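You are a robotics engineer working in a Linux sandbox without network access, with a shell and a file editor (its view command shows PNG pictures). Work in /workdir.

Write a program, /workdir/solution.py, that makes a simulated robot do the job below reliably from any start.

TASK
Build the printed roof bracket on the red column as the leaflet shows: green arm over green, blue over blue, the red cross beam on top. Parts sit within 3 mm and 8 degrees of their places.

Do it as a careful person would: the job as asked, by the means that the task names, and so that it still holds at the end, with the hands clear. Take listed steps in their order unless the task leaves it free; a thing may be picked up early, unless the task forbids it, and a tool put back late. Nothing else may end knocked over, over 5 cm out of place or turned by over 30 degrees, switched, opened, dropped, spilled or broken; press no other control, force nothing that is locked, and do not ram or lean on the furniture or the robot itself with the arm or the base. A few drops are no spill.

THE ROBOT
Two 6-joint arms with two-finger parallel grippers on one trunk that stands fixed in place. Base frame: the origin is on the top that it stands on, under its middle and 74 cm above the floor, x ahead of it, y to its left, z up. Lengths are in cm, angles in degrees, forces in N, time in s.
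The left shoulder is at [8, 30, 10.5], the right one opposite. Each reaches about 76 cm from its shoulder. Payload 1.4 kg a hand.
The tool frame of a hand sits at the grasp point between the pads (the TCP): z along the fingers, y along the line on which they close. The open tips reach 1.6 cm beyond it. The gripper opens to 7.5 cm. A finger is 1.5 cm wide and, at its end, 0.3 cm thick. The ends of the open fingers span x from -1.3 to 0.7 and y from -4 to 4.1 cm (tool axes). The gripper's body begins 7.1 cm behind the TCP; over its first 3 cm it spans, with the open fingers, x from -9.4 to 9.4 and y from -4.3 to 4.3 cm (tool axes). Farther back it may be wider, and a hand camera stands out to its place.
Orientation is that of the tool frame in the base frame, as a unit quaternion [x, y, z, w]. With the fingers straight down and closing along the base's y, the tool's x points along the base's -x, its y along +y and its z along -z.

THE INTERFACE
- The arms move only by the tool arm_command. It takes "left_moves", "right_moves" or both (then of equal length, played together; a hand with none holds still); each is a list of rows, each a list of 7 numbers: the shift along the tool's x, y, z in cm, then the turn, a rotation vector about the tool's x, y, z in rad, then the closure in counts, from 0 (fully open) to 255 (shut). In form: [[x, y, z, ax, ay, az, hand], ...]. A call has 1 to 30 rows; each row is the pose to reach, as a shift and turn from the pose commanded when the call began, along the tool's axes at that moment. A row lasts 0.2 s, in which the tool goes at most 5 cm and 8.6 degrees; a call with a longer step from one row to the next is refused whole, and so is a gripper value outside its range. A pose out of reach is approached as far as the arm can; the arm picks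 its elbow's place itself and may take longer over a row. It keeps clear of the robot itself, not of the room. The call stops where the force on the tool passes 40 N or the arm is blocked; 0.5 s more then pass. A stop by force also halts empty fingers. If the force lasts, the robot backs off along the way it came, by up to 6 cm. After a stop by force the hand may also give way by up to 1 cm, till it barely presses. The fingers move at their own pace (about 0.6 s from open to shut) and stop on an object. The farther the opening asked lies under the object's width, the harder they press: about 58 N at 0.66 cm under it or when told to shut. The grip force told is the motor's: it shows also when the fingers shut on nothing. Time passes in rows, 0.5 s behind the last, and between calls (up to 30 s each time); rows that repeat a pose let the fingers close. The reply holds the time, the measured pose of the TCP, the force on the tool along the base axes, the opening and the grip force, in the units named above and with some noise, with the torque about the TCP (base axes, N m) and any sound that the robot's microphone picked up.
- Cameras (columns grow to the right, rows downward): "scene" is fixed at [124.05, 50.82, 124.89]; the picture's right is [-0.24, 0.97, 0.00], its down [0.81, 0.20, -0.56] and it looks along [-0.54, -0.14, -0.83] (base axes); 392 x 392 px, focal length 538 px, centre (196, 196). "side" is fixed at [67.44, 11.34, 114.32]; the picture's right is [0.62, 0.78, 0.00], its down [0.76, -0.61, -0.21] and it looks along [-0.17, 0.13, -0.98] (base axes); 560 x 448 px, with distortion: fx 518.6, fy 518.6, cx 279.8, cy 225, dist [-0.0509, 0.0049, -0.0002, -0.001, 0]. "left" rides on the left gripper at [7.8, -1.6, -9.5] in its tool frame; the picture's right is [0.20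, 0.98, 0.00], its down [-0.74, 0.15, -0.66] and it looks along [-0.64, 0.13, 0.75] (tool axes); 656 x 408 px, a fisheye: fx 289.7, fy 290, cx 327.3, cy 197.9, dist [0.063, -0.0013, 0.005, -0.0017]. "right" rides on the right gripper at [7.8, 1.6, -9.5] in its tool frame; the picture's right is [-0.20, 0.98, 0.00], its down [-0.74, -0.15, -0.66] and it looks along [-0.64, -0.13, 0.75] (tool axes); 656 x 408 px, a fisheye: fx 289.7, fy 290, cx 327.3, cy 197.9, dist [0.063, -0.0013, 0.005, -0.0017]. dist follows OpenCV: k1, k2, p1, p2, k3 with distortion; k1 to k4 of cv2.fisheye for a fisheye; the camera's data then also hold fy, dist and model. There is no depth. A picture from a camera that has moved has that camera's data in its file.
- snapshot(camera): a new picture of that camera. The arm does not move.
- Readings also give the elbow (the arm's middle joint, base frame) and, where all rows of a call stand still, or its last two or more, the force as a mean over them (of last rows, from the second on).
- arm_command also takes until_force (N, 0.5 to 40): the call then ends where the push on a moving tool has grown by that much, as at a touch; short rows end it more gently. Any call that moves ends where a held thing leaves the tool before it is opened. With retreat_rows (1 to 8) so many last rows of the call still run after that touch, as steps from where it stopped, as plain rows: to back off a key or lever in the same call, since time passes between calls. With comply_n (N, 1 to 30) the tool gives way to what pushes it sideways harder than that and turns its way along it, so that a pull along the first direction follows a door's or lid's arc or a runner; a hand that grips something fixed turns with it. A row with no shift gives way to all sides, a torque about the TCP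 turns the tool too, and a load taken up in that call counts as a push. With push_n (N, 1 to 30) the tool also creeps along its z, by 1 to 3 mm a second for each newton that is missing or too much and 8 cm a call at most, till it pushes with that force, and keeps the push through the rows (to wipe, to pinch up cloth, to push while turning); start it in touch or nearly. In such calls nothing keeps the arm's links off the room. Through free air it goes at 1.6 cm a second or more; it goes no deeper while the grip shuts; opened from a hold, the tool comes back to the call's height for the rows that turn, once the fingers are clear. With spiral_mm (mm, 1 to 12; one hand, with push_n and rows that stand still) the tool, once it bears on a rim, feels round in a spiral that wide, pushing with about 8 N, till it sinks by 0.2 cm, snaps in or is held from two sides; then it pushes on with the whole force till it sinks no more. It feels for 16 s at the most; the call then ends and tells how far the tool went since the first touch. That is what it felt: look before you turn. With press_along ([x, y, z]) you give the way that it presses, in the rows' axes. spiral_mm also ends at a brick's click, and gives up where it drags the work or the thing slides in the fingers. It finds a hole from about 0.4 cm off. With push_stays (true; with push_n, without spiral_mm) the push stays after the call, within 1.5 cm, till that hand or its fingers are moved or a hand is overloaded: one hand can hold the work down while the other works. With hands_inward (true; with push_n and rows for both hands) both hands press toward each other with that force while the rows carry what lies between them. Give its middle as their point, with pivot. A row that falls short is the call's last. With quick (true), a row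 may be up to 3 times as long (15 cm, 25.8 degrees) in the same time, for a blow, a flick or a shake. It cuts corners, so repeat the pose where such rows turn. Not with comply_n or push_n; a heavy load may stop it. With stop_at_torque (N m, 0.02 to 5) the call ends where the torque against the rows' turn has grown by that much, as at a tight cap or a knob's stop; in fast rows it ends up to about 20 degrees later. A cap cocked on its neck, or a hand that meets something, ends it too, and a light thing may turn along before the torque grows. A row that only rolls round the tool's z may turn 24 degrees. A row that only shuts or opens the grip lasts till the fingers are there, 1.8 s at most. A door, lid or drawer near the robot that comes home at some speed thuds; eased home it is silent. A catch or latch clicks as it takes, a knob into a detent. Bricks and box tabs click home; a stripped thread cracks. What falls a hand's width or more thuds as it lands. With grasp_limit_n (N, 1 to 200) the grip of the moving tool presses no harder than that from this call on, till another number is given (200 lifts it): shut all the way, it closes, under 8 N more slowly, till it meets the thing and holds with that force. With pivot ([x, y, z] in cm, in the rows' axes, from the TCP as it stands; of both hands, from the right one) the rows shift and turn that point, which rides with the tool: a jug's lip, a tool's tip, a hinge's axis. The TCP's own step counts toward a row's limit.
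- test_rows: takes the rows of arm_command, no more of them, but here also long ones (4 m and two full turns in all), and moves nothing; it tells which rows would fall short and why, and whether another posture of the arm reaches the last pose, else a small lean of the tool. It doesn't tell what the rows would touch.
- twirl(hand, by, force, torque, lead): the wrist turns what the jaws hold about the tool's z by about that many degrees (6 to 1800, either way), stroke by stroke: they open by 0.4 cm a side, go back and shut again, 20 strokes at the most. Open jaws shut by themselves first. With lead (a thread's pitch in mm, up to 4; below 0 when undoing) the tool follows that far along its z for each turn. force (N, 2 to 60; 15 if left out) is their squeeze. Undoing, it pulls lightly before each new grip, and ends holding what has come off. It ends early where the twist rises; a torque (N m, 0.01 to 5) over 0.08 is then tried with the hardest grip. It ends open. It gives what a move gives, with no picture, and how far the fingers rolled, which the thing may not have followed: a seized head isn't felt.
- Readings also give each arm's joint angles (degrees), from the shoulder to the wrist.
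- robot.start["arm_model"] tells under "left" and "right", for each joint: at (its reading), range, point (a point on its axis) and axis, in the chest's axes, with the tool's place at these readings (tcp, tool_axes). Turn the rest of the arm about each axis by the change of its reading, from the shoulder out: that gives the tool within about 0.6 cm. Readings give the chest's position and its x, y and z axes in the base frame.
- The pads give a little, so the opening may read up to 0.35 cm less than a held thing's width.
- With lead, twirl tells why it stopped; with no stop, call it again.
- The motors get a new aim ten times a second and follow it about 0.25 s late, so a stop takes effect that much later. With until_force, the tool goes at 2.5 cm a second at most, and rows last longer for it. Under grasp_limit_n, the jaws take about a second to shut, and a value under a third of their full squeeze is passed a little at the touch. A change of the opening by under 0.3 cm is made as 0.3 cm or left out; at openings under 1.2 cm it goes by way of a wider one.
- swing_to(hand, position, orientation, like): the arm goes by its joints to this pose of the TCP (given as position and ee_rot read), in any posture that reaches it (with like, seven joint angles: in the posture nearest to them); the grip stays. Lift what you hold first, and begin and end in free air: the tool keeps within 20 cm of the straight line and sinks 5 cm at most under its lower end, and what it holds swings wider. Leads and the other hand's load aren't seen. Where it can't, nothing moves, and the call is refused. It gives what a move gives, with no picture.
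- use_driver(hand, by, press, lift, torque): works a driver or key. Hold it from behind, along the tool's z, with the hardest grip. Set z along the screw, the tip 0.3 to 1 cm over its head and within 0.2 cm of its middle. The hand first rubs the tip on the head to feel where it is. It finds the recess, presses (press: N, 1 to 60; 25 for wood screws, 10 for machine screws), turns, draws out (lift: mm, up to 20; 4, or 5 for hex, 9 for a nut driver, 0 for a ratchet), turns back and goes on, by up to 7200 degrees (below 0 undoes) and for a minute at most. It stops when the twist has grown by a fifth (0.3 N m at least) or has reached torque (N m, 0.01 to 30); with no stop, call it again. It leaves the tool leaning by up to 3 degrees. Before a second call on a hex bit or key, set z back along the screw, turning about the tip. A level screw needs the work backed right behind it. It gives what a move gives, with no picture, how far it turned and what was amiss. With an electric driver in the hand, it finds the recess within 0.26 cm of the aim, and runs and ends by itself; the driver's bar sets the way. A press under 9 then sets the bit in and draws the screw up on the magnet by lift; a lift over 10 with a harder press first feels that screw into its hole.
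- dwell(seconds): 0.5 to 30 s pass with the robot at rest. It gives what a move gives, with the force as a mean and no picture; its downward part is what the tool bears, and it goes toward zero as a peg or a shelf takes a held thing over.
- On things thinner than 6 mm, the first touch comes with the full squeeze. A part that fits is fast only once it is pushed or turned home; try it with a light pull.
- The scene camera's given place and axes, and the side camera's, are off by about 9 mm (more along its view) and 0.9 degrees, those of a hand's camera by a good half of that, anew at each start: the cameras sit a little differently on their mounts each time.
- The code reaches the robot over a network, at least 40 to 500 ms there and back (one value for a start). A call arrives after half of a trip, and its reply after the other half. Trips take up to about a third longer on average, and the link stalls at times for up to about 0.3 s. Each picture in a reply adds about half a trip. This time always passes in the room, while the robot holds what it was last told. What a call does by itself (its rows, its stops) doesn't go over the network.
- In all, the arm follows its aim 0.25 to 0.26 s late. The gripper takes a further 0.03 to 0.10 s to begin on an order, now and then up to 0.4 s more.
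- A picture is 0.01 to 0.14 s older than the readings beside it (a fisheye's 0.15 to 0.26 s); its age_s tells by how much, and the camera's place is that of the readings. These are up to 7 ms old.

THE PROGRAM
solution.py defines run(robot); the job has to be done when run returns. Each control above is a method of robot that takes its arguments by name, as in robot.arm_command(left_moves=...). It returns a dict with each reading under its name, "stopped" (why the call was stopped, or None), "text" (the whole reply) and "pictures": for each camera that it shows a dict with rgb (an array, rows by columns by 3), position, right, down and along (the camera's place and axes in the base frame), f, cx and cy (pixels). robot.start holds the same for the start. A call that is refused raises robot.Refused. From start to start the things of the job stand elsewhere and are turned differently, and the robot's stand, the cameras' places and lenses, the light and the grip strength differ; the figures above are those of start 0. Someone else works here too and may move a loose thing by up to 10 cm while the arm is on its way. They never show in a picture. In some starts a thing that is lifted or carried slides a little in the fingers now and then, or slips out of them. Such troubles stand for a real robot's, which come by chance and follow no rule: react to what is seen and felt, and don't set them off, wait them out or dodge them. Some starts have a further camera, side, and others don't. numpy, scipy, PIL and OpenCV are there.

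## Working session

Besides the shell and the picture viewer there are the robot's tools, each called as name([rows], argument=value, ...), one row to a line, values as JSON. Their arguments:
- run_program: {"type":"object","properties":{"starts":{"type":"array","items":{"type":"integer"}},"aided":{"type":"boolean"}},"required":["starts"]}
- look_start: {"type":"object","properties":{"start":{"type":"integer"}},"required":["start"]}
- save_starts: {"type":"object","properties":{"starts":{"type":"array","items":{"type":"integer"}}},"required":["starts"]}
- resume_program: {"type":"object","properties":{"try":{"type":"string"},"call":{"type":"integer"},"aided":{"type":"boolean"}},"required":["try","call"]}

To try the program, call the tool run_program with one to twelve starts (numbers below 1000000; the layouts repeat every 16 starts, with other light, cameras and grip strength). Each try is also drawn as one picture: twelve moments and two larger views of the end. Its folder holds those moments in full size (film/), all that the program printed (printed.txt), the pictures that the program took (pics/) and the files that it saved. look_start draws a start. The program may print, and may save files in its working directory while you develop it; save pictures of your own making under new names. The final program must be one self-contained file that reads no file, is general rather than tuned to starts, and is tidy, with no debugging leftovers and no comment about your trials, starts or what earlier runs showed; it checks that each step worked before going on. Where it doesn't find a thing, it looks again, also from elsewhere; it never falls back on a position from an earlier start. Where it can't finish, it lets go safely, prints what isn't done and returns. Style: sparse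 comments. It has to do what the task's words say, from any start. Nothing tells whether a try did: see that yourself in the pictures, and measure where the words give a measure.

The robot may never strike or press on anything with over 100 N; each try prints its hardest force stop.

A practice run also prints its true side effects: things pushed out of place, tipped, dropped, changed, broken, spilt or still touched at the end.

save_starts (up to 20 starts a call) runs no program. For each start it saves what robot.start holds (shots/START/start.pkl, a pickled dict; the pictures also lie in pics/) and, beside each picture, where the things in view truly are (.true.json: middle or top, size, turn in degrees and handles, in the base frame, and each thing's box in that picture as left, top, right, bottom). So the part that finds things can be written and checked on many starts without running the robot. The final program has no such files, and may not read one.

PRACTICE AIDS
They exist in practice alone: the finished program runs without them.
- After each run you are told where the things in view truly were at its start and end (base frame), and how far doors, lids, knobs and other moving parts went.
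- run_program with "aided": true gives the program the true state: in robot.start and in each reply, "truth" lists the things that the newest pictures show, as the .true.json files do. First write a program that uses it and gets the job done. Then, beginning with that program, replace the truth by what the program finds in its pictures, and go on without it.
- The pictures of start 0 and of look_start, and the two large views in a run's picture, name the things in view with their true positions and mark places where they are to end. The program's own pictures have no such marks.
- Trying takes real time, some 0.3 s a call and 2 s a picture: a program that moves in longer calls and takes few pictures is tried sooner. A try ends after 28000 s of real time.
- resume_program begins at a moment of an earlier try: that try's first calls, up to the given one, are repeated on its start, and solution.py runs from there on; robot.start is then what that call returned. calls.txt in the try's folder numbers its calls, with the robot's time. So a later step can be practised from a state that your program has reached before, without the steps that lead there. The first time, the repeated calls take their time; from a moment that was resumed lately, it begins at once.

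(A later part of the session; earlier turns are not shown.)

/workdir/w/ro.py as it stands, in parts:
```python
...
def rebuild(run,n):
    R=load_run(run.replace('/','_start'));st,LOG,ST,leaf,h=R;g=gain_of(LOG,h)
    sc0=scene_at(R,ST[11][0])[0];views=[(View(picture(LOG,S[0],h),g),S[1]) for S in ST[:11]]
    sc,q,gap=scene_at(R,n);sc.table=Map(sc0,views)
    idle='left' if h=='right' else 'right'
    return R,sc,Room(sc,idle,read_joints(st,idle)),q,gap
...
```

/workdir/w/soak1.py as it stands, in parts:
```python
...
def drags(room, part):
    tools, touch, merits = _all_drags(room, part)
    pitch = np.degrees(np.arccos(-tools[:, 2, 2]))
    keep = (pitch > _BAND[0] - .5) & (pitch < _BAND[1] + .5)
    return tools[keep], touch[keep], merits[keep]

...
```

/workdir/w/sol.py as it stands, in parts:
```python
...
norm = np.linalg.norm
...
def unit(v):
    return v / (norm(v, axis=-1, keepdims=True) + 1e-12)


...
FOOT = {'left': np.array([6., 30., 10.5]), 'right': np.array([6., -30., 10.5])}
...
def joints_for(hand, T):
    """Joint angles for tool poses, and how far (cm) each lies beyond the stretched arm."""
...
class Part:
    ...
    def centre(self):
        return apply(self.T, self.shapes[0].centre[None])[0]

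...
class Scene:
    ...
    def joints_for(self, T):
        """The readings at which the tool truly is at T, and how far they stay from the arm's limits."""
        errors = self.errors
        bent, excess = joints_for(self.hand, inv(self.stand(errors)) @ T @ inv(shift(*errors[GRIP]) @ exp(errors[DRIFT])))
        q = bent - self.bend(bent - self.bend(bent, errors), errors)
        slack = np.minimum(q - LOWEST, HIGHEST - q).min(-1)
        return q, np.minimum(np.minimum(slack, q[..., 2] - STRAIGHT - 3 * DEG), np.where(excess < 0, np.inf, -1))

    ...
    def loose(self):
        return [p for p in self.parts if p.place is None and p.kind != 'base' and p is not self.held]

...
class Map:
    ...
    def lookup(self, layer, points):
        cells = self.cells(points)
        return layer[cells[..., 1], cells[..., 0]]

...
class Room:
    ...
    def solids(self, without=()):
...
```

```bash
cd /workdir && cat s/f_hand.py; cat w/ro.py w/ev.sh 2>/dev/null; ls w | tr '\n' ' '
```

```text
# ---------------------------------------------------------------- looking, picking and putting

NEVER = -np.inf
SURVEY = [(0, 0), (-30, 0), (-55, -90), (-20, -90), (20, -90), (55, -90), (30, 0), (55, 90), (20, 90), (-20, 90), (-55, 90)]


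def working_hand(robot):
    """The hand on whose side the parts lie."""
    picture = robot.start['pictures']['scene']
    for _ in range(3):
        top = TopView(View(picture, white_balance(picture)), camera_pose(picture), [], (35, 0), 80)
        found = top.find(lambda p: min(norm(p[:2] - foot[:2]) for foot in FOOT.values()) < 82 and p[0] > -8)
        if found:
            return 'left' if np.median([T[1, 3] for _, T in found]) > 0 else 'right'
        picture = robot.snapshot(camera='scene')['pictures']['scene']


def tower(swivel, roll):
    return TOWER + np.array([swivel, 0, 0, 0, 0, roll]) * DEG


class Handler:
    def __init__(self, robot, hand):
        start, idle = robot.start, 'right' if hand == 'left' else 'left'
        self.arm = Arm(robot, hand)
        self.scene = Scene(hand, inv(read_pose(start, hand)) @ camera_pose(start['pictures'][hand]))
        self.room = Room(self.scene, idle, read_joints(start, idle))
        self.gain, self.view, self.seen = None, None, {}

    def look(self, **options):
        picture = self.arm.snapshot()
        if self.gain is None:
            self.gain = white_balance(picture)
        self.view = View(picture, self.gain)
        self.seen = self.scene.observe(self.view, self.arm.q, self.arm.gap, **options)

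    def shows(self, part, least=.45):
        fitting, count = self.seen.get(part, (0, 0))
        return fitting > least and count >= 15

    def tool(self):
        return self.scene.tool(self.arm.q)

    def width(self):
        """How wide the held part is between the fingers."""
        return span(self.scene.held.kind, inv(self.scene.held.T))

    def slipped(self):
        return self.arm.gap < self.width() - .55

    def go(self, q):
        arm, held = self.arm, self.scene.held
        if not arm.in_step:
            arm.get_in_step()
        arm.travel(self.room.route(arm.q, q, arm.gap, held and Load(held.kind, held.T)))

    def glide(self, T, pace=.8, gain=0.):
        """Takes the tool straight to the pose."""
        start = self.scene.tool(self.arm.wanted)
        twist = log(inv(start) @ T)
        q, slack = self.scene.joints_for(np.array([start @ exp(twist * s) for s in np.linspace(0, 1, 9)]))
        if slack[1:].min() < -1.5 * DEG:
            raise Setback('out of reach')
        self.arm.glide(q, pace, gain)

    def rise(self, height):
        """Goes straight up, as far as the arm reaches."""
        arm = self.arm
        q, slack = self.scene.joints_for(shift(z=np.linspace(0, height, 13)[1:]) @ self.scene.tool(arm.wanted))
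        count = np.cumprod(slack > min(slack[0], 0) - .5 * DEG).sum()
        if count:
            arm.glide(np.vstack([arm.wanted, q[:count]]), .8)

    def home_in(self, T, frame, span, tolerance, tries=6):
        """Corrects the tool until what lies within `span` of the frame is where it should be."""
        for attempt in range(tries + 1):
            error = log(self.tool() @ inv(T))[3:], (self.tool() @ inv(T) @ frame - frame)[:3, 3]
            aside = norm(error[1][:2]) + span * abs(error[0][2])
            if attempt == tries or (aside < tolerance and abs(error[1][2]) + span * norm(error[0][:2]) < 4 * tolerance):
                return aside
            self.arm.nudge(self.scene.joints_for(T)[0])

    def headroom(self, T, opening, part, load=None):
        """How high the tool can rise straight from this pose."""
        lifts = np.arange(LIFT, 6.6, .5)
        q, slack = self.scene.joints_for(shift(z=lifts) @ T)
        free = self.room.gaps(q, opening, self.room.solids([part]), load).min(1)
        clear = np.cumprod((slack > 1.5 * DEG) & (free > min(free[0], 1.5) - .05))
        return lifts[max(0, clear.sum() - 1)]

    def sights(self, kind, tools, grasps, points):
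        """The share of the points that the camera sees past the fingers and the part, in each grasp."""
        mount = self.scene.mount
        P = apply(inv(tools @ mount), points)
        hand = [Body(shape, inv(mount) @ shift(y=side * WIDTH[kind] / 2), None) for side, shape in FINGERS.items()]
        free = [trace(hand + [Body(PALM, inv(mount), None), Body(SHAPES[kind][0], inv(grasp @ mount), None)], rays)[1] < 0
                for grasp, rays in zip(grasps, unit(P))]
        return (free & (self.view.sample(self.view.valid, P) > 0)).mean(1)

    def survey(self):
        arm, scene, views = self.arm, self.scene, []
        first = arm.q, arm.gap

        def swing(q):
            arm.travel([(np.linspace(arm.q, q, 40), np.full(40, FAR))])

        swing(tower(arm.q[0] / DEG, 0))
        arm.get_in_step()
        for i, posture in enumerate(SURVEY):
            arm.closure = 190 if i == 1 else 0
            swing(tower(*posture))
            self.look(fingers=i < 3)
            views.append((self.view, arm.q))
        scene.observe(View(arm.robot.start['pictures'][arm.hand], self.gain), *first)
        scene.table = Map(scene, views)
        leaflet, score = scene.table.find_leaflet()
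        if score > 35:
            scene.leaflet = leaflet @ shift(y=-.4)

    def viewpoints(self, target, distances):
        """Postures, well clear of everything, from which the hand's camera looks at the target; farther off if need be."""
        random, scene, held, found = self.room.random, self.scene, self.scene.held, np.zeros((0, 6))
        for farther in (0, 0, 5, 10, 15, 20, 25):
            angles = random.uniform((-180, -10, -20), (180, 55, 20), (400, 3)) * DEG
            tools = turn(Z, angles[:, 0]) @ turn(Y, -angles[:, 1]) @ turn(X, angles[:, 2]) @ DOWN
            cameras = tools @ scene.mount
            eyes = target - cameras[:, :3, 2] * (random.uniform(*distances, (400, 1)) + farther)
            q, slack = scene.joints_for(shift(*(eyes - cameras[:, :3, 3]).T) @ tools)
            q = q[(slack > 3 * DEG) & (cameras[:, 2, 2] < -.35)]
            free = self.room.gaps(q, 7.5, self.room.solids(), held and Load(held.kind, held.T)).min(1)
            found = np.vstack([found, q[free > FAR - .3]])
            if len(found) >= 15:
                break
        return found

    def inspect(self, target, count, distances=(22, 30), done=lambda: False):
        """Looks at a point from sides that differ as much as they can."""
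        postures, used = self.viewpoints(target, distances), [self.arm.q]
        for _ in range(count if len(postures) else 0):
            eyes = self.scene.camera(postures)
            novelty = distance(eyes[:, None], self.scene.camera(np.array(used))).min(1)
            used.append(postures[(np.minimum(novelty, 22) - .08 * self.room.apart(postures, self.arm.q)).argmax()])
            self.go(used[-1])
            if self.arm.gap < 5 and not self.scene.held:
                self.arm.open(7.5)
            self.look()
            if done():
                return

    def silhouette(self, kind):
        scene, arm = self.scene, self.arm
        return Silhouette(self.view, scene.camera(arm.q), scene.bodies(arm.q, arm.gap), SHAPES[kind][-1].colour)

    def examine(self, kind, point):
        """Looks at a patch of the part's colour from several sides, to make out how it lies."""
        scene, looks, silhouettes = self.scene, [], []

        def note():
            looks.append((self.view, self.arm.q, self.arm.gap))
            silhouettes.append(self.silhouette(kind))

        self.inspect(point, 4, (18, 29), note)
        return kind not in scene.missing() or scene.adopt(kind, likely_poses(kind, silhouettes, point, self.room.random), looks)

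    def expect(self, part, T):
        """Checks that a part that may have tumbled lies as it should."""
        scene = self.scene
        scene.dropped.add(part.kind)
        scene.reset(part, *lying(T))
        part.lead = 0
        self.look()
        if part in scene.parts and not self.shows(part, .7):
            scene.forget(part)

    def hover_over(self, part, T, opening):
        """Goes to above the tool pose and makes sure that the part still lies there."""
        planned, lift = part.T, self.headroom(T, opening, part)
        if self.arm.gap > opening + .5:
            self.arm.open(opening)
        self.go(self.scene.joints_for(shift(z=lift) @ T)[0])
        self.arm.open(opening)
        self.look(fingers=True)
        self.confirm(part, planned)
        return lift

    def confirm(self, part, planned):
        if not self.shows(part, .35):
            raise Lost(part)
        moved = log(inv(planned) @ part.T)
        if norm(moved[:3]) > 1.5 or norm(moved[3:]) > 12 * DEG:
            raise Setback(f'the {part.kind} lies otherwise than thought')

    def pick(self, part, grasp, least=SPARE):
        arm, scene, room, kind = self.arm, self.scene, self.room, part.kind
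        width = span(kind, grasp)

        def tool(lift):
            return shift(z=lift) @ part.T @ shift(z=np.minimum(lift, .3) * (width < 1)) @ grasp

        q = scene.joints_for(tool(np.array([0, 1.2, 2.4])))[0]
        spare = next((s for s in (1.8, 1.5, 1.2) if s > least and width + s <= 7.5
                      and room.gaps(q, width + s, room.solids([part]))[:, :-1].min() > s / 2.5), least)
        lift = self.hover_over(part, tool(0), width + spare)
        if rate(room, kind, part.T, grasp[None], room.solids([part]), .12, least)[0][0] == NEVER:
            raise Setback(f'no room for the fingers at the {kind}')
        self.glide(tool(3))
        self.home_in(tool(3), tool(3), 2, .1, 3)
        self.glide(tool(1.5), .5)
        self.glide(tool(.4), .5, gain=1)
        planned = part.T
        self.look(search=False)
        self.confirm(part, planned)
        self.glide(tool(0), .5, gain=1)
        self.home_in(tool(0), tool(0), 2, .06, 3)
        if distance(self.tool(), tool(0)) > .45:
            raise Setback(f'the fingers did not get round the {kind}')
        q = arm.q
        arm.shut()
        if abs(arm.gap - width + .1) > .35:
            arm.open(width + spare)
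            raise Lost(part)
        scene.take(part, q)
        self.rise(lift)

    def drag(self, part, contact, pull):
        """Draws the part nearer under the shut fingers. They come down on the move, or they would tip it back."""
        grasp = inv(part.T) @ contact
        self.hover_over(part, contact, .3)
        self.arm.shut()
        contact = part.T @ grasp
        self.glide(shift(z=1.6) @ contact)
        self.glide(shift(z=.8) @ contact, .4, gain=1)
        planned = part.T
        self.look(search=False)
        self.confirm(part, planned)
        contact = part.T @ grasp
        self.home_in(shift(z=.35) @ contact, contact, 0, .07, 5)
        self.glide(shift(*unit(pull[:2]), -PRESS) @ contact, .4)
        self.glide(shift(*pull[:2], -PRESS) @ contact, .5)
        self.rise(PRESS + 5)
        self.expect(part, shift(*(pull - .5 * unit(pull))) @ part.T)

    def watch_load(self):
        """Looks, and takes note if the part has slid in the fingers."""
        part = self.scene.held
        if self.slipped():
            raise Setback('the fingers are empty')
        self.scene.loosen(part, (.04, .01, .04), (.2, .5, .2))
        self.look(search=False)
        return self.shows(part)

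    def tipped(self):
        """How far the end of any built arm has risen, as it does when something bears on its other end."""
        scene = self.scene
        arms = [p for p in scene.parts if p.place is not None and 'arm' in p.kind]
        if not arms:
            return 0.
        free = {p: (p.T, spread(p.T, (.15, .15, .3), (4, 4, 1))) for p in scene.parts if p.place}
        fit = scene.fit(View(self.arm.snapshot(), self.gain), self.arm.q, self.arm.gap, free, {'finger'})
        rises = [1. if share(fit, p) < .35 else (apply(fit.poses[p], ends) - apply(p.T, ends))[:, 2].max()
                 for p in arms for ends in [box(np.array([-1, 1]) * p.shapes[0].high[0], [0], [1.2])]
                 if fit.expected.get(p, 0) >= 30 and self.seen[p][0] > .7]
        return max(rises, default=0.)

    def wiggle(self, frame):
        """Eases off, and comes down again in small circles."""
        wanted, angles = self.scene.tool(self.arm.wanted), np.arange(1, 31) * np.pi / 4
        size = np.interp(angles, (0, 6, 16, angles[-1]), (.1, .22, .2, 0))
        eased = (self.tool() - wanted)[2, 3] * np.interp(angles, (0, 5, 17), (1, .8, 0))
        moves = (shift(z=eased) @ frame @ shift(size * np.cos(angles), size * np.sin(angles))
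                 @ turn(Z, 5 * DEG * size * np.sin(angles / 1.5)))
        self.arm.shake(self.scene.joints_for(moves @ inv(frame) @ wanted)[0])

    def holding(self, T, lift=0.):
        """The tool's pose when the held part, turned as it is, hangs `lift` above T."""
        part = self.scene.held
        return shift(z=lift) @ nearest_twin(part.kind, T, self.tool() @ part.T) @ inv(part.T)

    def align(self, T, lift, tolerance, tries):
        reach = max(4, .7 * self.scene.held.shapes[0].high[0])
        self.home_in(self.holding(T, lift), shift(z=lift) @ T, reach, tolerance, tries)

    def lower(self, goal, lift, watch=False):
        """Lowers the held part to `lift` above the goal, wiggling it in where it catches."""
        def caught():
            return self.tool()[2, 3] - T[2, 3] > .25 or (watch and self.tipped() > .45)

        T = self.holding(goal, lift)
        self.glide(T, .3)
        if .1 < self.tool()[2, 3] - T[2, 3] < .4:
            self.glide(shift(z=T[2, 3] - self.tool()[2, 3]) @ T, .3)
        if caught():
            self.wiggle(T @ self.scene.held.T)
            if caught():
                raise Jammed(f'the {self.scene.held.kind} does not go in')

    def bring(self, goal, depth=0.):
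        """Brings the held part close over goal(), into which it is to sink by `depth`; tells the headroom there."""
        scene, part = self.scene, self.scene.held
        kind, planned, width = part.kind, goal(), self.width()

        def tool(lift):
            return shift(z=lift) @ goal() @ twin @ inv(part.T)

        def check():
            if not self.watch_load() and depth:
                raise Awkward(part)
            if distance(goal(), planned) > 1.2:
                raise Setback('the base stands otherwise than thought')
            bracket = [p for p in scene.parts if p.kind == 'base' or p.place is not None]
            if depth and not any(map(self.shows, bracket)):
                raise Lost(bracket[0]) if len(bracket) == 1 and self.seen[bracket[0]][1] > 30 else Awkward(part)
            q, slack = scene.joints_for(tool(np.array([0, depth + .4])))
            if slack.min() < 0 or self.room.gaps(q, width + SPARE, self.room.solids()).min() < 0:
                raise Awkward(part)

        score, (twin,) = rate(self.room, kind, planned, inv(part.T)[None], self.room.solids(), ease=.15)
        if score[0] == NEVER:
            raise Awkward(part)
        lift = self.headroom(tool(0), width + SPARE, part, Load(kind, part.T))
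        self.go(scene.joints_for(tool(lift))[0])
        check()
        self.glide(tool(min(lift, depth + 1.3)))
        self.glide(tool(depth + .8), .4, gain=1)
        self.glide(tool(depth + .4), .4, gain=1)
        if depth:
            check()
        return lift

    def release(self, height):
        """Lets go of the part, which comes to rest at this height."""
        scene, part = self.scene, self.scene.held
        self.arm.open(self.width() + 1.2)
        T, scene.held = self.tool() @ part.T, None
        scene.reset(part, shift(z=height - T[2, 3]) @ T, spread(T, (.2, .2, .2), (2, 2, 2)))

    def back_off(self):
        """Rises straight out of any narrow place."""
        arm, held = self.arm, self.scene.held
        if self.room.gaps(arm.q[None], arm.gap, self.room.solids(), held and Load(held.kind, held.T)).min() < 1:
            arm.wanted = arm.aim
            self.rise(4)
from show import *
def rebuild(run,n):
    R=load_run(run.replace('/','_start'));st,LOG,ST,leaf,h=R;g=gain_of(LOG,h)
    sc0=scene_at(R,ST[11][0])[0];views=[(View(picture(LOG,S[0],h),g),S[1]) for S in ST[:11]]
    sc,q,gap=scene_at(R,n);sc.table=Map(sc0,views)
    idle='left' if h=='right' else 'right'
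    return R,sc,Room(sc,idle,read_joints(st,idle)),q,gap
if __name__=='__main__':
    R,sc,room,q,gap=rebuild('014/9',502)
    nxt=[S for S in R[2] if S[0]>502]
    p=min([p for p in sc.parts if 'arm' in p.kind or 'beam' in p.kind],key=lambda p:distance(p.T,sc.tool(q)))
    k=max(i for i in range(502) if R[1][i][1].get('grasp_limit_n'));q0=read_joints(R[1][k][2],R[4]);sc.take(p,q0);L=Load(p.kind,p.T)
    sol=room.solids();G=room.gaps(q[None],gap,sol,L)[0];print(p.kind,q//DEG,[(i,round(x,2)) for i,x in enumerate(G) if x<2.5],len(sol),[x.kind for x in sc.parts][:8])
    print((sc.tool(q)@p.T)[:3,3],sc.table.lookup(sc.table.room,(sc.tool(q)@p.T)[None,:3,3]))
    cv2.imwrite('a.png',np.clip(sc.table.room*12,0,255).astype(np.uint8).T[::-1,::-1])
# ev.sh run/start [from to] : main events
f=/workdir/runs/${1/\//_start}/dev.txt
grep -v "glide\|travel\|home\|gap\|tipped 0\|  look n=[0-9]* [^h]\|look n=[0-9]* $" $f | awk -v a=${2:-0} -v b=${3:-99999} '$1>=a && $1<=b && $1+0==$1' | sed 's/  */ /g' | cut -c1-${4:-130} | awk '{k=$0;sub(/^ ?[0-9]+ [0-9.]+/,"",k)} k!=p{print} {p=k}'
a.png b.png ba.pkl ba.py ba_out.pkl cal0.pkl cam.py col.py crop.py dr.py dry.py e1.py e2.py e_a.py e_b.py e_c.py ed.py edge.py ev.sh f0.txt f1.txt fake.py fakeall.sh fin.py g1.py geo.py k0.pkl kin.py km.py lib0.py load.py loc.py mos.py mos_scene0.png mos_scene1.png mos_side0.png mos_side1.png multi.py ov.py ov.txt p1.py p2.py p3.py p4.py p5.py p6.py plot.py plot0.png plot1.png redo.py rel.py ro.py ro2.py ro3.py s7.pkl sc0.pkl sc11.pkl sc13.pkl sc3.pkl sc5.pkl sc9.pkl sd0.pkl sd11.pkl sd13.pkl sd3.pkl sd5.pkl sd9.pkl show.py sl.py soak1.py sol.py survey_run.py t1.py t10.py t2.py t3.py t4.py t5.py t6.py t7.py t8.py t9.py tile.py up.py up2.py up3.py v1.py v2.py v3.py v4.py 
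```

```bash
cd /workdir/w && bash ev.sh 017/25 | head -60; echo; bash ev.sh 017/25 | tail -20; cat show.py
```

```text
 30 58.2 PICK 0.8 block [55.7 19.06 0.01] grasp [-0.57 0. 1.97] lean 15 [-13. 54. 47. 64. 5. 17.]
 44 80.2 PUT [33.92 16.87 0. ] tilt 0
 46 83.0 look n=15 held 0.92/75 [-0.7 0.3 0.0 0.3 0.6 -0.1]
 53 93.6 PICK 0.8 cross beam [63.98 49.99 -0. ] grasp [-9.74 0. 1.86] lean 38 [ 6. 51. 57. 47. 31. 45.]
 66 117.3 PUT [59.69 46.09 0. ] tilt 0
 69 124.9 look n=15 held 0.97/183 [0.1 0.7 -1.2 0.5 0.0 0.3]
 76 135.4 DRAG block [70.31 25.4 -0.03] r 64.5 [-8.22 3.67 0. ] [-3. 57. 63. 10. 8. 94.] yaw 42
 89 160.5 EXPECT block True (0.9875, 80) [0.22 0.27 1.05]
 89 160.5 PICK 0.8 block [62.79 29.15 -0.04] grasp [ 0.7 -0. 2.06] lean 30 [-2. 53. 52. 44. 3. 2.]
 100 181.1 PUT [52.62 13.9 0. ] tilt 0
 102 183.6 look n=15 held 0.97/79 [1.0 0.3 -1.8 0.0 0.3 0.1]
 109 194.0 PICK cap [15.2 5.64 -0. ] grasp [-1.03 0. 2.67] lean 15 [-72. 1. 124. 54. -16. -95.]
 121 215.8 PUT [48.41 30.42 7.26] tilt 0
 124 223.9 look n=15 held 0.96/163 [0.0 0.2 -0.4 0.0 0.3 0.1]
 128 228.7 look n=15 held 0.96/164 [0.0 0.2 -0.4 0.0 0.3 0.2]
 142 243.9 PLACED 0 cap [-0.3 0.4 0.2 0.1 -0.2 0.2] goal [-0.0 -0.0 -0.0 0.0 -0.0 -0.0] (1.0, 121)
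 142 243.9 PICK short green arm [28.96 30.76 -0.01] grasp [-5.57 0. 2.12] lean 15 [-10. -14. 140. 46. 13. 55.]
 153 262.2 PUT [48.35 30.47 9.09] tilt 0
 155 264.7 look n=15 held 0.85/27 [-0.5 0.5 -0.7 0.0 0.7 0.6]
 159 270.0 look n=15 held 0.93/27 [-0.5 0.5 -0.7 0.0 0.9 0.6]
 175 287.9 PLACED 1 short green arm [-0.4 -0.2 0.4 0.3 -0.6 -0.0] goal [-1.2 -0.1 0.4 -0.0 0.0 0.0] (0.9560439560439561, 91)
 175 287.9 PICK short blue arm [16.31 21.75 -0.02] grasp [4.79 0. 2.63] lean -15 [ -3. -1. 134. 59. -9. 31.]
 189 308.6 PUT [48.38 30.44 9.1 ] tilt 0
 191 313.4 look n=15 held 1.00/112 [-0.5 0.3 0.8 -0.7 -0.9 -0.2] B:0.61/36 B:0.52/27 B:0.47/19
 195 318.1 look n=15 held 1.00/112 [-0.6 0.3 0.9 -0.8 -1.0 -0.2] B:0.67/39 B:0.47/30
 212 337.1 PLACED 2 short blue arm [0.0 0.7 0.7 -0.1 -0.1 -0.3] goal [0.1 0.5 0.7 -0.0 0.0 0.0] (1.0, 86)
 212 337.1 PICK block [52.63 13.9 0.01] grasp [ 0.7 -0. 2.06] lean 30 [-18. 34. 85. 30. -6. -13.]
 226 361.9 PUT [52.05 33.44 11.55] tilt 0
 228 366.4 look n=15 held 1.00/78 [0.2 0.3 -1.0 0.2 0.4 0.2]
 232 371.3 look n=15 held 1.00/80 [0.2 0.3 -1.2 0.2 0.7 0.2]
 242 382.8 PLACED 3 block [-0.2 0.4 1.0 0.1 -0.3 0.3] goal [-0.7 0.4 0.9 -0.0 0.0 0.8] (0.8513513513513513, 74)
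 242 382.8 PICK block [26.77 -4.05 -0.01] grasp [ 0.7 -0. 2.06] lean 30 [-60. 14. 114. 21. 3. 4.]
 253 402.4 PUT [51.4 26.68 11.51] tilt 0
 255 406.4 look n=15 held 1.00/77 [-0.7 0.3 -1.0 0.3 0.4 0.0] B:0.61/31 B:0.62/24
 259 411.5 look n=15 held 0.94/78 [-0.7 0.2 -1.1 0.2 0.5 0.2] B:0.68/25
 275 428.6 PLACED 6 block [0.5 -0.0 0.4 0.5 0.3 -0.4] goal [0.5 -0.0 0.4 -0.0 -0.0 0.3] (0.8987341772151899, 79)
 275 428.6 PICK block [33.73 16.94 0.01] grasp [-0.21 0. 2.43] lean -15 [-16. 30. 95. 67. -10. 34.]
 287 449.8 PUT [45.3 34.1 11.54] tilt 0
 289 455.2 look n=15 held 0.94/69 [0.1 0.3 -2.1 0.2 -0.2 0.3] B:0.48/33
 293 460.2 look n=15 held 1.00/67 [0.0 0.3 -2.2 0.2 -0.1 0.3] B:0.45/29
 304 476.8 WIGGLE block [-1.0 -0.3 -1.9 0.0 0.0 0.0]
 309 481.7 PLACED 4 block [0.8 0.6 0.7 -0.5 -0.0 0.5] goal [0.1 0.8 0.8 -0.0 0.0 0.3] (1.0, 69)
 309 481.7 PICK block [43.14 15.39 0. ] grasp [-0.57 0. 1.97] lean 15 [-22. 30. 90. 55. 13. 65.]
 322 504.2 PUT [44.59 27.44 11.53] tilt 0
 324 506.6 look n=15 held 0.98/53 [-0.5 0.3 0.4 0.3 0.2 -0.1]
 328 511.2 look n=15 held 0.90/73 [-0.4 0.3 0.3 0.1 0.4 -0.1]
 336 519.7 PLACED 5 block [0.7 0.2 0.1 -0.4 0.2 0.1] goal [0.8 0.3 0.2 0.0 -0.0 0.5] (0.974025974025974, 77)
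 336 519.7 PICK long green arm [25.88 19.15 0. ] grasp [-2.14 0. 2.04] lean 22 [-39. -8. 135. 49. 22. 79.]
 350 540.3 PUT [48.31 30.48 12.73] tilt 0
 352 544.4 look n=15 held 0.98/98 [-0.4 0.2 -0.8 0.2 -0.3 0.0]
 356 549.3 look n=15 held 0.98/99 [-0.5 0.2 -0.6 0.0 -0.1 0.1]
 361 554.6 tipped -0.08
 366 560.5 PLACED 7 long green arm [-0.3 0.5 0.6 0.2 -0.4 0.4] goal [-1.0 0.6 0.5 0.0 -0.0 0.4] (0.9893617021276596, 94)
 366 560.5 PICK long blue arm [32.21 9.45 0.01] grasp [-9.7 0. 1.96] lean 30 [-61. -1. 130. 38. 27. 62.]
 381 583.0 PUT [48.36 30.53 12.72] tilt 0
 383 587.7 look n=15 held 1.00/33 [-0.6 0.3 -0.6 -0.2 0.0 0.3]
 387 592.4 look n=15 held 0.94/31 [-0.4 0.3 -0.5 -0.2 -0.0 0.2]
 401 613.5 WIGGLE long blue arm [-0.0 -0.1 -0.2 0.0 0.0 0.0]
 402 613.5 tipped -0.02
 407 619.7 PLACED 8 long blue arm [0.7 -0.1 0.4 -0.6 -0.3 0.3] goal [1.3 -0.3 0.4 0.0 -0.0 0.5] (0.9743589743589743, 78)

 457 692.5 look n=15 held 0.91/74 [-0.8 0.3 0.4 0.1 0.4 0.2]
 472 708.1 PLACED 12 block [1.0 1.0 0.6 0.5 -0.1 -0.1] goal [0.8 0.5 0.5 0.0 -0.0 0.3] (1.0, 79)
 472 708.1 PICK block [50.59 5.11 -0.01] grasp [0. 0. 2.21] lean -30 [-43. 62. 43. 75. 30. -90.]
 488 732.2 PUT [42.74 37.19 15.1 ] tilt 0
 491 742.7 look n=15 held 1.00/68 [0.0 0.3 -0.2 0.2 0.5 0.2]
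 495 747.6 look n=15 held 1.00/68 [-0.1 0.3 -0.2 0.2 0.5 0.2] B3:0.47/40 B5:0.69/32
 508 761.5 PLACED 10 block [-0.2 0.2 0.5 -0.2 0.1 0.4] goal [-0.3 0.3 0.4 0.0 0.0 0.1] (0.9850746268656716, 67)
 508 761.5 SETBACK no way to bring a block to its place
 509 796.1 END 0 cap [-0.3 0.4 0.3 0.1 -0.4 -0.1]
 509 796.1 END 1 short green arm [0.0 0.7 0.5 0.5 -0.2 0.4]
 509 796.1 END 2 short blue arm [1.2 0.4 0.5 -0.6 -0.2 -0.0]
 509 796.1 END 3 block [0.5 0.5 0.5 -0.0 -0.2 0.2]
 509 796.1 END 4 block [1.1 0.1 0.5 -0.5 -0.0 0.1]
 509 796.1 END 5 block [0.1 -0.3 0.1 -0.5 0.2 0.8]
 509 796.1 END 6 block [-1.0 0.2 0.4 1.0 0.1 0.7]
 509 796.1 END 7 long green arm [0.1 0.0 0.4 0.3 -0.3 0.2]
 509 796.1 END 8 long blue arm [-0.3 0.1 0.5 -0.2 0.0 0.1]
 509 796.1 END 9 block [0.4 0.7 0.9 0.1 -0.1 0.3]
 509 796.1 END 10 block [-0.2 0.2 0.5 -0.2 0.1 0.4]
 509 796.1 END 12 block [0.6 0.9 0.6 0.2 -0.1 0.0]
# show.py RUN [-s scale] [-c x0,y0,x1,y1] [-n] idx... : pictures at the given log lengths with the believed outlines
from load import *
import argparse
def load_run(run):
    d=glob.glob(f'/workdir/runs/{run}*')[0] if not os.path.isdir(f'/workdir/runs/{run}') else f'/workdir/runs/{run}'
    return pickle.load(open(d+'/log.pkl','rb'))
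def picture(LOG,n,hand):
    p=dict(LOG[n-1][2]['pictures'][hand]);p['rgb']=cv2.imdecode(p['rgb'],1);return p
def gain_of(LOG,hand):
    n=next(i for i,l in enumerate(LOG) if l[0]=='snapshot');return white_balance(picture(LOG,n+1,hand))
def scene_at(R,n,before=False):
    st,LOG,ST,leaf,h=R
    S=[s for s in ST if s[0]<=n-before][-1]
    sc=Scene(h,inv(read_pose(st,h))@camera_pose(st['pictures'][h]));sc.leaflet=leaf;sc.errors=S[3].copy()
    for k,T,place,held in S[4]:
        p=Part(k,T);p.place=place;sc.reset(p,T,spread(T,(.1,.1,.1),(1,1,1)))
        if held: sc.held=p
    r=[l[2] for l in LOG[:n] if isinstance(l[2],dict) and h+'_position' in l[2]][-1]
    return sc,read_joints(r,h),r[h+'_finger_gap']
if __name__=='__main__':
    a=argparse.ArgumentParser();a.add_argument('run');a.add_argument('idx',nargs='+',type=int);a.add_argument('-s',type=float,default=1.)
    a.add_argument('-c',default=None);a.add_argument('-n',action='store_true');a.add_argument('-k',type=int,default=2);a=a.parse_args()
    R=load_run(a.run);g=gain_of(R[1],R[4]);ims=[]
    for n in a.idx:
        sc,q,gap=scene_at(R,n);v=View(picture(R[1],n,R[4]),g)
        im=cv2.resize(np.clip(v.image,0,255).astype(np.uint8)[:,:,::-1],None,fx=a.s,fy=a.s,interpolation=cv2.INTER_CUBIC) if a.n else overlay(v,sc,q,gap,a.s)
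        if a.c: x0,y0,x1,y1=[int(int(x)*a.s) for x in a.c.split(',')];im=im[y0:y1,x0:x1]
        im=np.ascontiguousarray(im);cv2.putText(im,str(n),(4,16),0,.5,(255,255,0),1);ims.append(im)
    sheet(ims,min(a.k,len(ims)))
```

```bash
cd /workdir/w && bash ev.sh 017/18 | head -70; cat ../s/z_dev.py
```

```text
 30 64.2 PICK 0.8 block [53.27 22.44 0. ] grasp [ 0.57 -0. 1.97] lean 15 [ -9. 46. 63. 57. -8. -27.]
 34 72.2 SETBACK the block lies otherwise than thought
 34 72.2 PICK 0.8 block [53.26 22.4 0.01] grasp [ 0.57 -0. 1.97] lean 15 [-10. 49. 57. 67. 12. 62.]
 48 97.0 PUT [ 18.47 -11.34 0. ] tilt 0
 50 102.2 look n=15 held 1.00/58 [0.5 0.4 -0.8 0.2 0.6 0.0]
 57 113.8 PICK 0.8 block [65.73 27.56 -0.01] grasp [ 0.74 -0. 1.96] lean 38 [ -1. 55. 52. 36. -11. -15.]
 68 137.4 PUT [51.51 59.15 0. ] tilt 0
 70 141.6 look n=15 held 0.93/60 [0.8 0.3 -0.7 0.1 0.6 -0.1]
 77 153.1 DRAG block [73.6 39.13 -0. ] r 68.2 [-9.99 0.4 0. ] [ 5. 65. 53. 7. 21. 102.] yaw 33
 94 183.9 EXPECT block True (0.9672131147540983, 61) [ 0.07 -0.22 1.05]
 94 183.9 PICK 0.8 block [64.2 39.24 -0.01] grasp [ 0.74 -0. 1.96] lean 38 [ 5. 55. 51. 40. 16. 20.]
 107 208.3 PUT [45.96 49.11 0. ] tilt 0
 109 212.3 look n=15 held 0.97/62 [4.1 -0.1 3.4 -0.2 -0.7 0.3]
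 116 222.9 DRAG block [74.88 56.59 -0.02] r 73.8 [-1.96 -0.39 0. ] [ 22. 74. 34. 11. -23. -96.] yaw 119
 131 252.1 EXPECT block True (0.9571428571428572, 70) [1.56 0.49 1.06]
 131 252.1 DRAG block [74.96 56.81 -0.02] r 74.0 [-1.71 -1.04 0. ] [ 20. 76. 29. 16. -10. -110.] yaw 97
 144 272.0 EXPECT block True (0.8428571428571429, 70) [0.76 0.51 1.05]
 144 272.0 DRAG block [80.69 44.6 -0.02] r 76.1 [-7.47 -2.87 0. ] [ 10. 81. 29. -1. -12. -97.] yaw 95
 160 307.3 EXPECT block False None [-0. 0. 1.05]
 160 307.3 SEARCH ['block']
 173 332.2 ADOPT True block [82.05 45.14 1.04] up [-0. 0. 1.]
 173 332.2 PICK cap [17.58 6.32 -0. ] grasp [ 2.17 -0. 2.67] lean 15 [-60. -2. 128. 45. -15. -54.]
 183 364.2 PUT [45.91 34.01 7.27] tilt 0
 185 370.4 look n=15 held 0.96/70 [0.4 0.2 -1.5 -0.1 0.1 -0.3]
 189 376.3 look n=15 held 0.97/69 [0.4 0.2 -1.2 -0.1 -0.2 -0.3] B:0.63/19
 199 394.5 WIGGLE cap [-1.5 -1.6 3.2 0.0 0.0 0.0]
 199 394.5 SETBACK the cap does not go in
 200 396.7 PUT [45.79 34.01 7.28] tilt 0
 202 398.3 look n=15 held 0.97/72 [0.5 0.2 -1.3 -0.2 -0.3 -0.4]
 206 404.1 look n=15 held 0.96/69 [0.5 0.2 -1.2 -0.2 -0.4 -0.3] B:0.63/19
 216 418.2 PLACED 0 cap [-1.2 0.0 0.2 0.1 -0.2 0.1] goal [0.0 0.0 -0.0 -0.0 -0.0 0.0] (1.0, 113)
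 216 418.2 PICK 0.8 cross beam [60.07 52.64 0. ] grasp [-3.7 0. 1.96] lean 30 [ 25. 53. 53. 46. -12. -23.]
 229 443.8 PUT [20.16 6.4 0. ] tilt 0
 231 450.7 look n=15 held 0.96/293 [-0.1 0.2 0.1 0.1 0.3 0.2]
 238 462.5 DRAG block [74.37 56.46 -0.02] r 73.3 [-8.56 -5.17 0. ] [18. 80. 27. 7. 23. 98.] yaw 94
 252 493.7 EXPECT block True (0.9459459459459459, 74) [ 1.85 -0.19 1.05]
 252 493.7 DRAG block [68.09 51.36 -0.02] r 65.7 [-9.46 -3.25 0. ] [ 25. 57. 71. -9. -18. 77.] yaw 126
 268 521.5 EXPECT block False (0.0, 99) [-0. 0. 1.05]
 268 521.5 SEARCH ['block']
 280 548.3 ADOPT True block [62.62 51.08 1.01] up [ 0. -0. 1.]
 280 548.3 PICK 0.8 block [62.62 51.08 -0.04] grasp [-0. -0.74 1.96] lean 37 [18. 57. 48. 37. 6. 6.]
 293 574.2 PUT [55.21 50.8 0. ] tilt 0
 295 576.2 look n=15 held 0.92/53 [-1.7 0.2 -0.8 0.0 1.2 0.2]
 302 588.0 PICK short green arm [35.22 19.25 0.01] grasp [-5.57 0. 2.12] lean 15 [-28. 5. 123. 45. 10. 52.]
 316 613.9 PUT [45.79 33.97 9.04] tilt 0
 318 617.1 look n=15 held 0.89/19 [-0.4 0.2 -0.6 -0.0 0.5 0.2] B:0.63/30
 322 622.9 look n=15 held 0.89/19 [-0.3 0.2 -0.6 -0.0 0.5 0.2] B:0.63/30
 338 643.9 PLACED 1 short green arm [0.7 0.9 -0.4 0.6 -0.8 0.3] goal [-1.0 0.2 -0.5 -0.0 -0.0 0.3] (0.9873417721518988, 79)
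 338 643.9 PICK short blue arm [45.2 12.83 0.03] grasp [-5.57 0. 2.12] lean 15 [-29. 28. 92. 50. 9. 46.]
 351 665.8 PUT [45.78 34.07 9.08] tilt 0
 353 670.0 look n=15 held 1.00/17 [-0.9 0.1 -1.1 0.1 0.9 0.0] B:0.50/20
 357 675.9 look n=15 held 1.00/16 [-0.8 0.1 -1.1 0.3 0.8 -0.1]
 377 702.0 PLACED 2 short blue arm [0.2 -0.9 -0.4 -0.5 0.0 0.3] goal [0.7 -0.6 -0.4 -0.0 -0.0 0.6] (1.0, 71)
 377 702.0 PICK block [45.61 49.26 0.02] grasp [-0.64 0. 2.14] lean 22 [ 28. 42. 69. 70. -23. -98.]
 390 723.8 PUT [49.19 37.45 11.48] tilt 0
 392 728.6 look n=15 held 0.98/57 [-0.4 0.2 -0.0 -0.0 0.6 0.1]
 396 734.4 look n=15 held 0.94/50 [-0.4 0.2 -0.1 -0.1 0.8 0.1] B:0.56/16
 404 744.9 PLACED 3 block [0.9 0.4 -0.2 0.4 -0.3 0.4] goal [0.7 0.5 -0.2 -0.0 -0.0 0.4] (0.9777777777777777, 45)
 404 744.9 PICK block [20.94 -2.89 -0.01] grasp [-0.64 0. 2.14] lean 22 [-62. 17. 107. 43. -22. -60.]
 415 767.7 PUT [49.27 30.6 11.48] tilt 0
 417 772.4 look n=15 held 1.00/57 [-1.2 0.3 -2.0 0.1 0.1 0.2]
 421 778.0 look n=15 held 1.00/57 [-1.2 0.4 -2.1 0.1 0.2 0.2]
 437 798.2 PLACED 6 block [0.2 1.0 -0.1 0.5 -0.2 0.6] goal [0.3 1.1 -0.1 -0.0 0.0 1.0] (1.0, 61)
 437 798.2 PICK block [ 18.3 -11.4 -0.02] grasp [ 0.64 -0. 2.14] lean 23 [-76. 33. 82. 56. 18. 67.]
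 450 822.3 PUT [42.35 37.29 11.44] tilt 0
 452 827.5 look n=15 held 0.98/52 [-0.1 0.2 -0.1 0.1 0.4 0.1] B:0.38/26
 456 833.7 look n=15 held 0.96/55 [-0.2 0.3 -0.1 0.2 0.4 -0.1] B:0.66/29 B:0.35/23
 468 849.8 PLACED 4 block [0.1 -0.6 -0.3 -0.6 0.1 1.3] goal [0.2 -0.3 -0.3 0.0 0.0 0.1] (1.0, 54)
 468 849.8 PICK block [34.45 3.26 0. ] grasp [-0.57 0. 1.97] lean 15 [-43. 26. 95. 46. -11. -37.]
 482 874.1 PUT [42.48 30.54 11.48] tilt 0


# ---------------------------------------------------------------- DEV
import pickle, time, traceback
np.set_printoptions(precision=2, suppress=True, linewidth=190)
_LOG, _TXT, _T = [], open('dev.txt', 'w'), [0.]
def dev(*a):
    print('%4d %6.1f' % (len(_LOG), _T[0]), *a, file=_TXT, flush=True)
class _Rec:
    def __init__(s, robot):
        s.r, s.start, s.Refused = robot, robot.start, robot.Refused
    def __getattr__(s, name):
        def call(**kw):
            try:
                r = getattr(s.r, name)(**kw)
            except s.r.Refused as e:
                _LOG.append((name, kw, e.args)); dev('REFUSED', name, e); raise
            _T[0] = r.get('time_s', _T[0])
            k = dict(r)
            if k.get('pictures'):
                k['pictures'] = {c: {**p, 'rgb': cv2.imencode('.png', p['rgb'])[1]} for c, p in k['pictures'].items()}
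            _LOG.append((name, kw, k))
            if r.get('stopped') or r.get('sound') or r.get('sounds'): dev('STOPPED', r.get('stopped'), r.get('sound'), r.get('sounds'))
            return r
        return call
def _wrap(cls, name, before=None, after=None):
    f = getattr(cls, name)
    def g(self, *a, **k):
        if before: before(self, *a, **k)
        r = f(self, *a, **k)
        if after: after(self, r, *a, **k)
        return r
    setattr(cls, name, g)
def _mm(e): return '[%s]' % ' '.join('%.1f' % x for x in e / np.array([.1, .1, .1, DEG, DEG, DEG]))
def _short(k): return 'P' if k == 'base' else ''.join(w[0] for w in k.split()[:2]).upper()
_STATES = []
def _looked(s, r, **k):
    sc = s.scene
    _STATES.append((len(_LOG), s.arm.q, s.arm.gap, sc.errors.copy(), [(p.kind, p.T, p.place, p is sc.held) for p in sc.parts]))
    odd = ['%s%s:%.2f/%d' % (_short(p.kind), '' if p.place is None else p.place, *v) for p, v in s.seen.items() if v[1] >= 15 and v[0] < .7]
    h = sc.held
    dev('  look n=%d' % len(sc.parts), 'held %.2f/%d %s' % (*s.seen[h], _mm(log(h.T @ inv(getattr(s, '_held0', h.T))))) if h else '', *odd)
def _fault(s, p):
    n = s.nominal(p.place)
    return _mm(log(inv(n) @ nearest_twin(p.kind, p.T, n)))
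def _filled(s, r, i):
    if i in s.built():
        p = s.built()[i]
        dev('PLACED', i, p.kind, _fault(s, p), 'goal', _mm(log(inv(s.nominal(i)) @ s.goal(i))), s.seen.get(p))
def _picked(s, r, part, *a):
    s._held0 = part.T; dev('  gap', s.arm.gap)
_wrap(Handler, 'look', after=_looked)
_wrap(Handler, 'pick', lambda s, p, g, *a: dev('PICK', *a, p.kind, p.T[:3, 3], 'grasp', g[:3, 3], 'lean %.0f' % (np.arcsin(-(p.T @ g)[2, 0]) / DEG), s.scene.joints_for(p.T @ g)[0] // DEG), _picked)
_wrap(Handler, 'bring', lambda s, goal, *a, **k: dev('PUT', goal()[:3, 3], 'tilt %.0f' % (np.arccos(min(1, goal()[2, 2])) / DEG)))
_wrap(Handler, 'glide', after=lambda s, r, T, *a, **k: dev('    glide', _mm(np.r_[(s.tool() - T)[:3, 3], log(s.tool() @ inv(T))[3:]])))
_wrap(Handler, 'home_in', after=lambda s, r, T, *a: dev('    home %.2f' % (10 * r), _mm(np.r_[(s.tool() - T)[:3, 3], log(s.tool() @ inv(T))[3:]])))
_wrap(Arm, 'travel', after=lambda s, r, legs: dev('    travel', len(legs), 'free %.1f' % min(f.min() for q, f in legs), (s.q - s.wanted) / DEG))
_wrap(Handler, 'tipped', after=lambda s, r: dev('    tipped %.2f' % r))
_wrap(Handler, 'wiggle', after=lambda s, r, f: dev('WIGGLE', s.scene.held.kind, _mm(np.r_[(s.tool() @ s.scene.held.T - f)[:3, 3], 0, 0, 0])))
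_wrap(Handler, 'drag', lambda s, p, c, pull: dev('DRAG', p.kind, p.T[:3, 3], 'r %.1f' % norm(p.T[:2, 3] - FOOT[s.arm.hand][:2]), pull, s.scene.joints_for(c)[0] // DEG, 'yaw %.0f' % ((heading(p.T) - np.arctan2(pull[1], pull[0])) / DEG % 180)))
_wrap(Scene, 'adopt', after=lambda s, r, kind, *a: dev('ADOPT', r, kind, s.parts[-1].centre(), 'up', s.parts[-1].T[2, :3]))
_wrap(Handler, 'expect', after=lambda s, r, p, T: dev('EXPECT', p.kind, p in s.scene.parts, s.seen.get(p), p.centre() - T[:3, 3]))
_wrap(Builder, 'search', lambda s: dev('SEARCH', s.scene.missing()))
_wrap(Builder, 'audit', after=lambda s, r: dev('AUDIT', *['%d%s' % (p.place, _fault(s, p)) for p in s.faults()]))
_wrap(Builder, 'fill', after=_filled)
_wrap(Builder, '__init__', after=lambda s, r, *a: globals().update(_B=s))
_wrap(Setback, '__init__', lambda s, *a: dev('SETBACK', *a))
_run = run
def run(robot):
    t = time.process_time(), time.time()
    try:
        _run(_Rec(robot))
    except BaseException:
        dev(traceback.format_exc()); print(traceback.format_exc()[-400:])
    finally:
        print('calls', len(_LOG), 'looks', len(_STATES), 'sim %.0f cpu %.0f real %.0f' % (_T[0], time.process_time() - t[0], time.time() - t[1]))
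        pickle.dump((robot.start, _LOG, _STATES, _B.scene.leaflet, _B.arm.hand), open('log.pkl', 'wb'))
        if _B.scene.of_kind('base'):
            for i, p in sorted(_B.built().items()): dev('END', i, p.kind, _fault(_B, p))
```

```bash
cd /workdir/w && cat load.py | head -30; cat > u1.py <<'E'
from ro import *
import sys
for run,n in (('017/25',105),('017/18',170),('017/18',140),('017/18',110)):
    R,sc,room,q,gap=rebuild(run,n)
    for p in sc.loose():
        r=norm(p.T[:2,3]-FOOT[sc.hand][:2])
        if r>70 and p.kind=='block':
            tools,touch,merits=drags(room,p)
            print(run,n,p.T[:3,3],'r %.1f'%r,len(tools),'errors',np.round(sc.errors,3))
            if len(tools):
                inward=unit((FOOT[sc.hand]-p.centre())*(1,1,0))
                gaps=room.gaps(sc.joints_for(tools)[0],0,room.solids([p])).min(1)
                print(' behind max %.2f'%(-touch@inward).max(),'gaps max %.2f'%gaps.max(), 'n ok',np.sum((gaps>.6)&(-touch@inward>.7)), 'room',sc.table.lookup(sc.table.room,p.centre()[None]))
E
python u1.py
```

```text
import sys,time,pickle,json,glob,os
import numpy as np
np.set_printoptions(precision=2,suppress=True,linewidth=190)
SRC=''.join(open(f).read() for f in sorted(glob.glob('/workdir/s/[a-y]_*.py')))
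open('/workdir/w/sol.py','w').write(SRC)
sys.path.insert(0,'/workdir/w')
from sol import *
import sol
NAME={'cap block':'cap','bearing block':'block','column base':'base'}
def truth_of(s):
    out={}
    for f in glob.glob(f'/workdir/shots/{s%16}/pics/*.true.json')+glob.glob(f'/workdir/shots/{s%16+16}/pics/*.true.json'):
        for x in json.load(open(f))['things']: out[(x['name'],tuple(x['centre']))]=x
    return [(NAME.get(x['name'],x['name']),shift(*x['centre'][:2])@turn(Z,x['yaw']*DEG)) for x in out.values()]
def overlay(view,sc,q,gap,s=1.5,extra=[]):
    im=cv2.resize(np.clip(view.image,0,255).astype(np.uint8)[:,:,::-1],None,fx=s,fy=s,interpolation=cv2.INTER_CUBIC)
    b=sc.bodies(q,gap)+extra;e,c=view.outline(b,[i for i,x in enumerate(b) if x.part is not None])
    if len(c):
        off,ok=view.fine_border(e,c,1.5);ok=(ok&(np.abs(off)<1)).any(0)
        for (x,y),k in zip(view.project(e.rays),ok): cv2.circle(im,(int((x+.5)*s*16-8),int((y+.5)*s*16-8)),12,(255,255,255) if k else (255,0,255),-1,cv2.LINE_AA,4)
    return im
def sheet(ims,cols,out='/workdir/w/a.png'):
    ims=list(ims)
    while len(ims)%cols: ims.append(np.zeros_like(ims[0]))
    cv2.imwrite(out,np.vstack([np.hstack(ims[i:i+cols]) for i in range(0,len(ims),cols)]))
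def compare(sc,s):
    tr=[t for t in truth_of(s) if t[0]!='leaflet'];pairs=[]
    for p in sc.parts:
        c=[T for k,T in tr if k==p.kind];T=min(c,key=lambda T:distance(T,p.T));pairs.append((p,T))
    A=np.array([p.T[:2,3] for p,T in pairs]);B=np.array([T[:2,3] for p,T in pairs]);ok=norm(A-B,axis=1)<6
017/25 105 [81.53 38.16 -0.01] r 76.0 990 errors [-0.08 -0.   -0.02  0.01 -0.02 -0.01 -0.01  0.05 -0.   -0.01 -0.   -0.02 -0.    0.26 -0.04 -0.3  -0.01  0.01  0.03 -0.    0.   -0.    0.37 -0.01  1.51  0.   -0.01 -0.01  0.14]
 behind max 1.50 gaps max 0.51 n ok 0 room [5.3]
017/18 170 [74.41 56.49 -0.01] r 73.4 3744 errors [ 0.16 -0.   -0.03  0.01  0.   -0.03  0.02  0.04 -0.01  0.   -0.01 -0.02 -0.    0.33 -0.01 -0.13 -0.16  0.13 -0.11 -0.   -0.   -0.   -0.01  0.25 -0.54  0.01 -0.    0.01  0.1 ]
 behind max 1.80 gaps max 1.94 n ok 263 room [15.1]
017/18 140 [80.69 44.6  -0.02] r 76.1 906 errors [ 0.16 -0.   -0.03  0.01 -0.   -0.03  0.02  0.04 -0.01 -0.   -0.01 -0.01  0.    0.34  0.   -0.14  0.2  -0.02  0.01  0.   -0.    0.   -0.01  0.25 -0.54  0.01 -0.    0.01  0.11]
 behind max 1.82 gaps max 1.71 n ok 97 room [4.9]
017/18 140 [74.99 56.77 -0.01] r 74.0 3749 errors [ 0.16 -0.   -0.03  0.01 -0.   -0.03  0.02  0.04 -0.01 -0.   -0.01 -0.01  0.    0.34  0.   -0.14  0.2  -0.02  0.01  0.   -0.    0.   -0.01  0.25 -0.54  0.01 -0.    0.01  0.11]
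 behind max 1.85 gaps max 1.45 n ok 178 room [14.4]
017/18 110 [80.7  44.63 -0.01] r 76.1 737 errors [ 0.1  -0.   -0.03  0.01 -0.   -0.02  0.02  0.04 -0.01 -0.   -0.01 -0.02  0.    0.31  0.01 -0.2   0.07 -0.14 -0.09  0.    0.    0.   -0.01  0.25 -0.53  0.01 -0.    0.01  0.11]
 behind max 1.75 gaps max 1.61 n ok 61 room [4.9]
017/18 110 [74.87 56.59 -0.02] r 73.8 3744 errors [ 0.1  -0.   -0.03  0.01 -0.   -0.02  0.02  0.04 -0.01 -0.   -0.01 -0.02  0.    0.31  0.01 -0.2   0.07 -0.14 -0.09  0.    0.    0.   -0.01  0.25 -0.53  0.01 -0.    0.01  0.11]
 behind max 1.90 gaps max 1.39 n ok 151 room [14.7]
```

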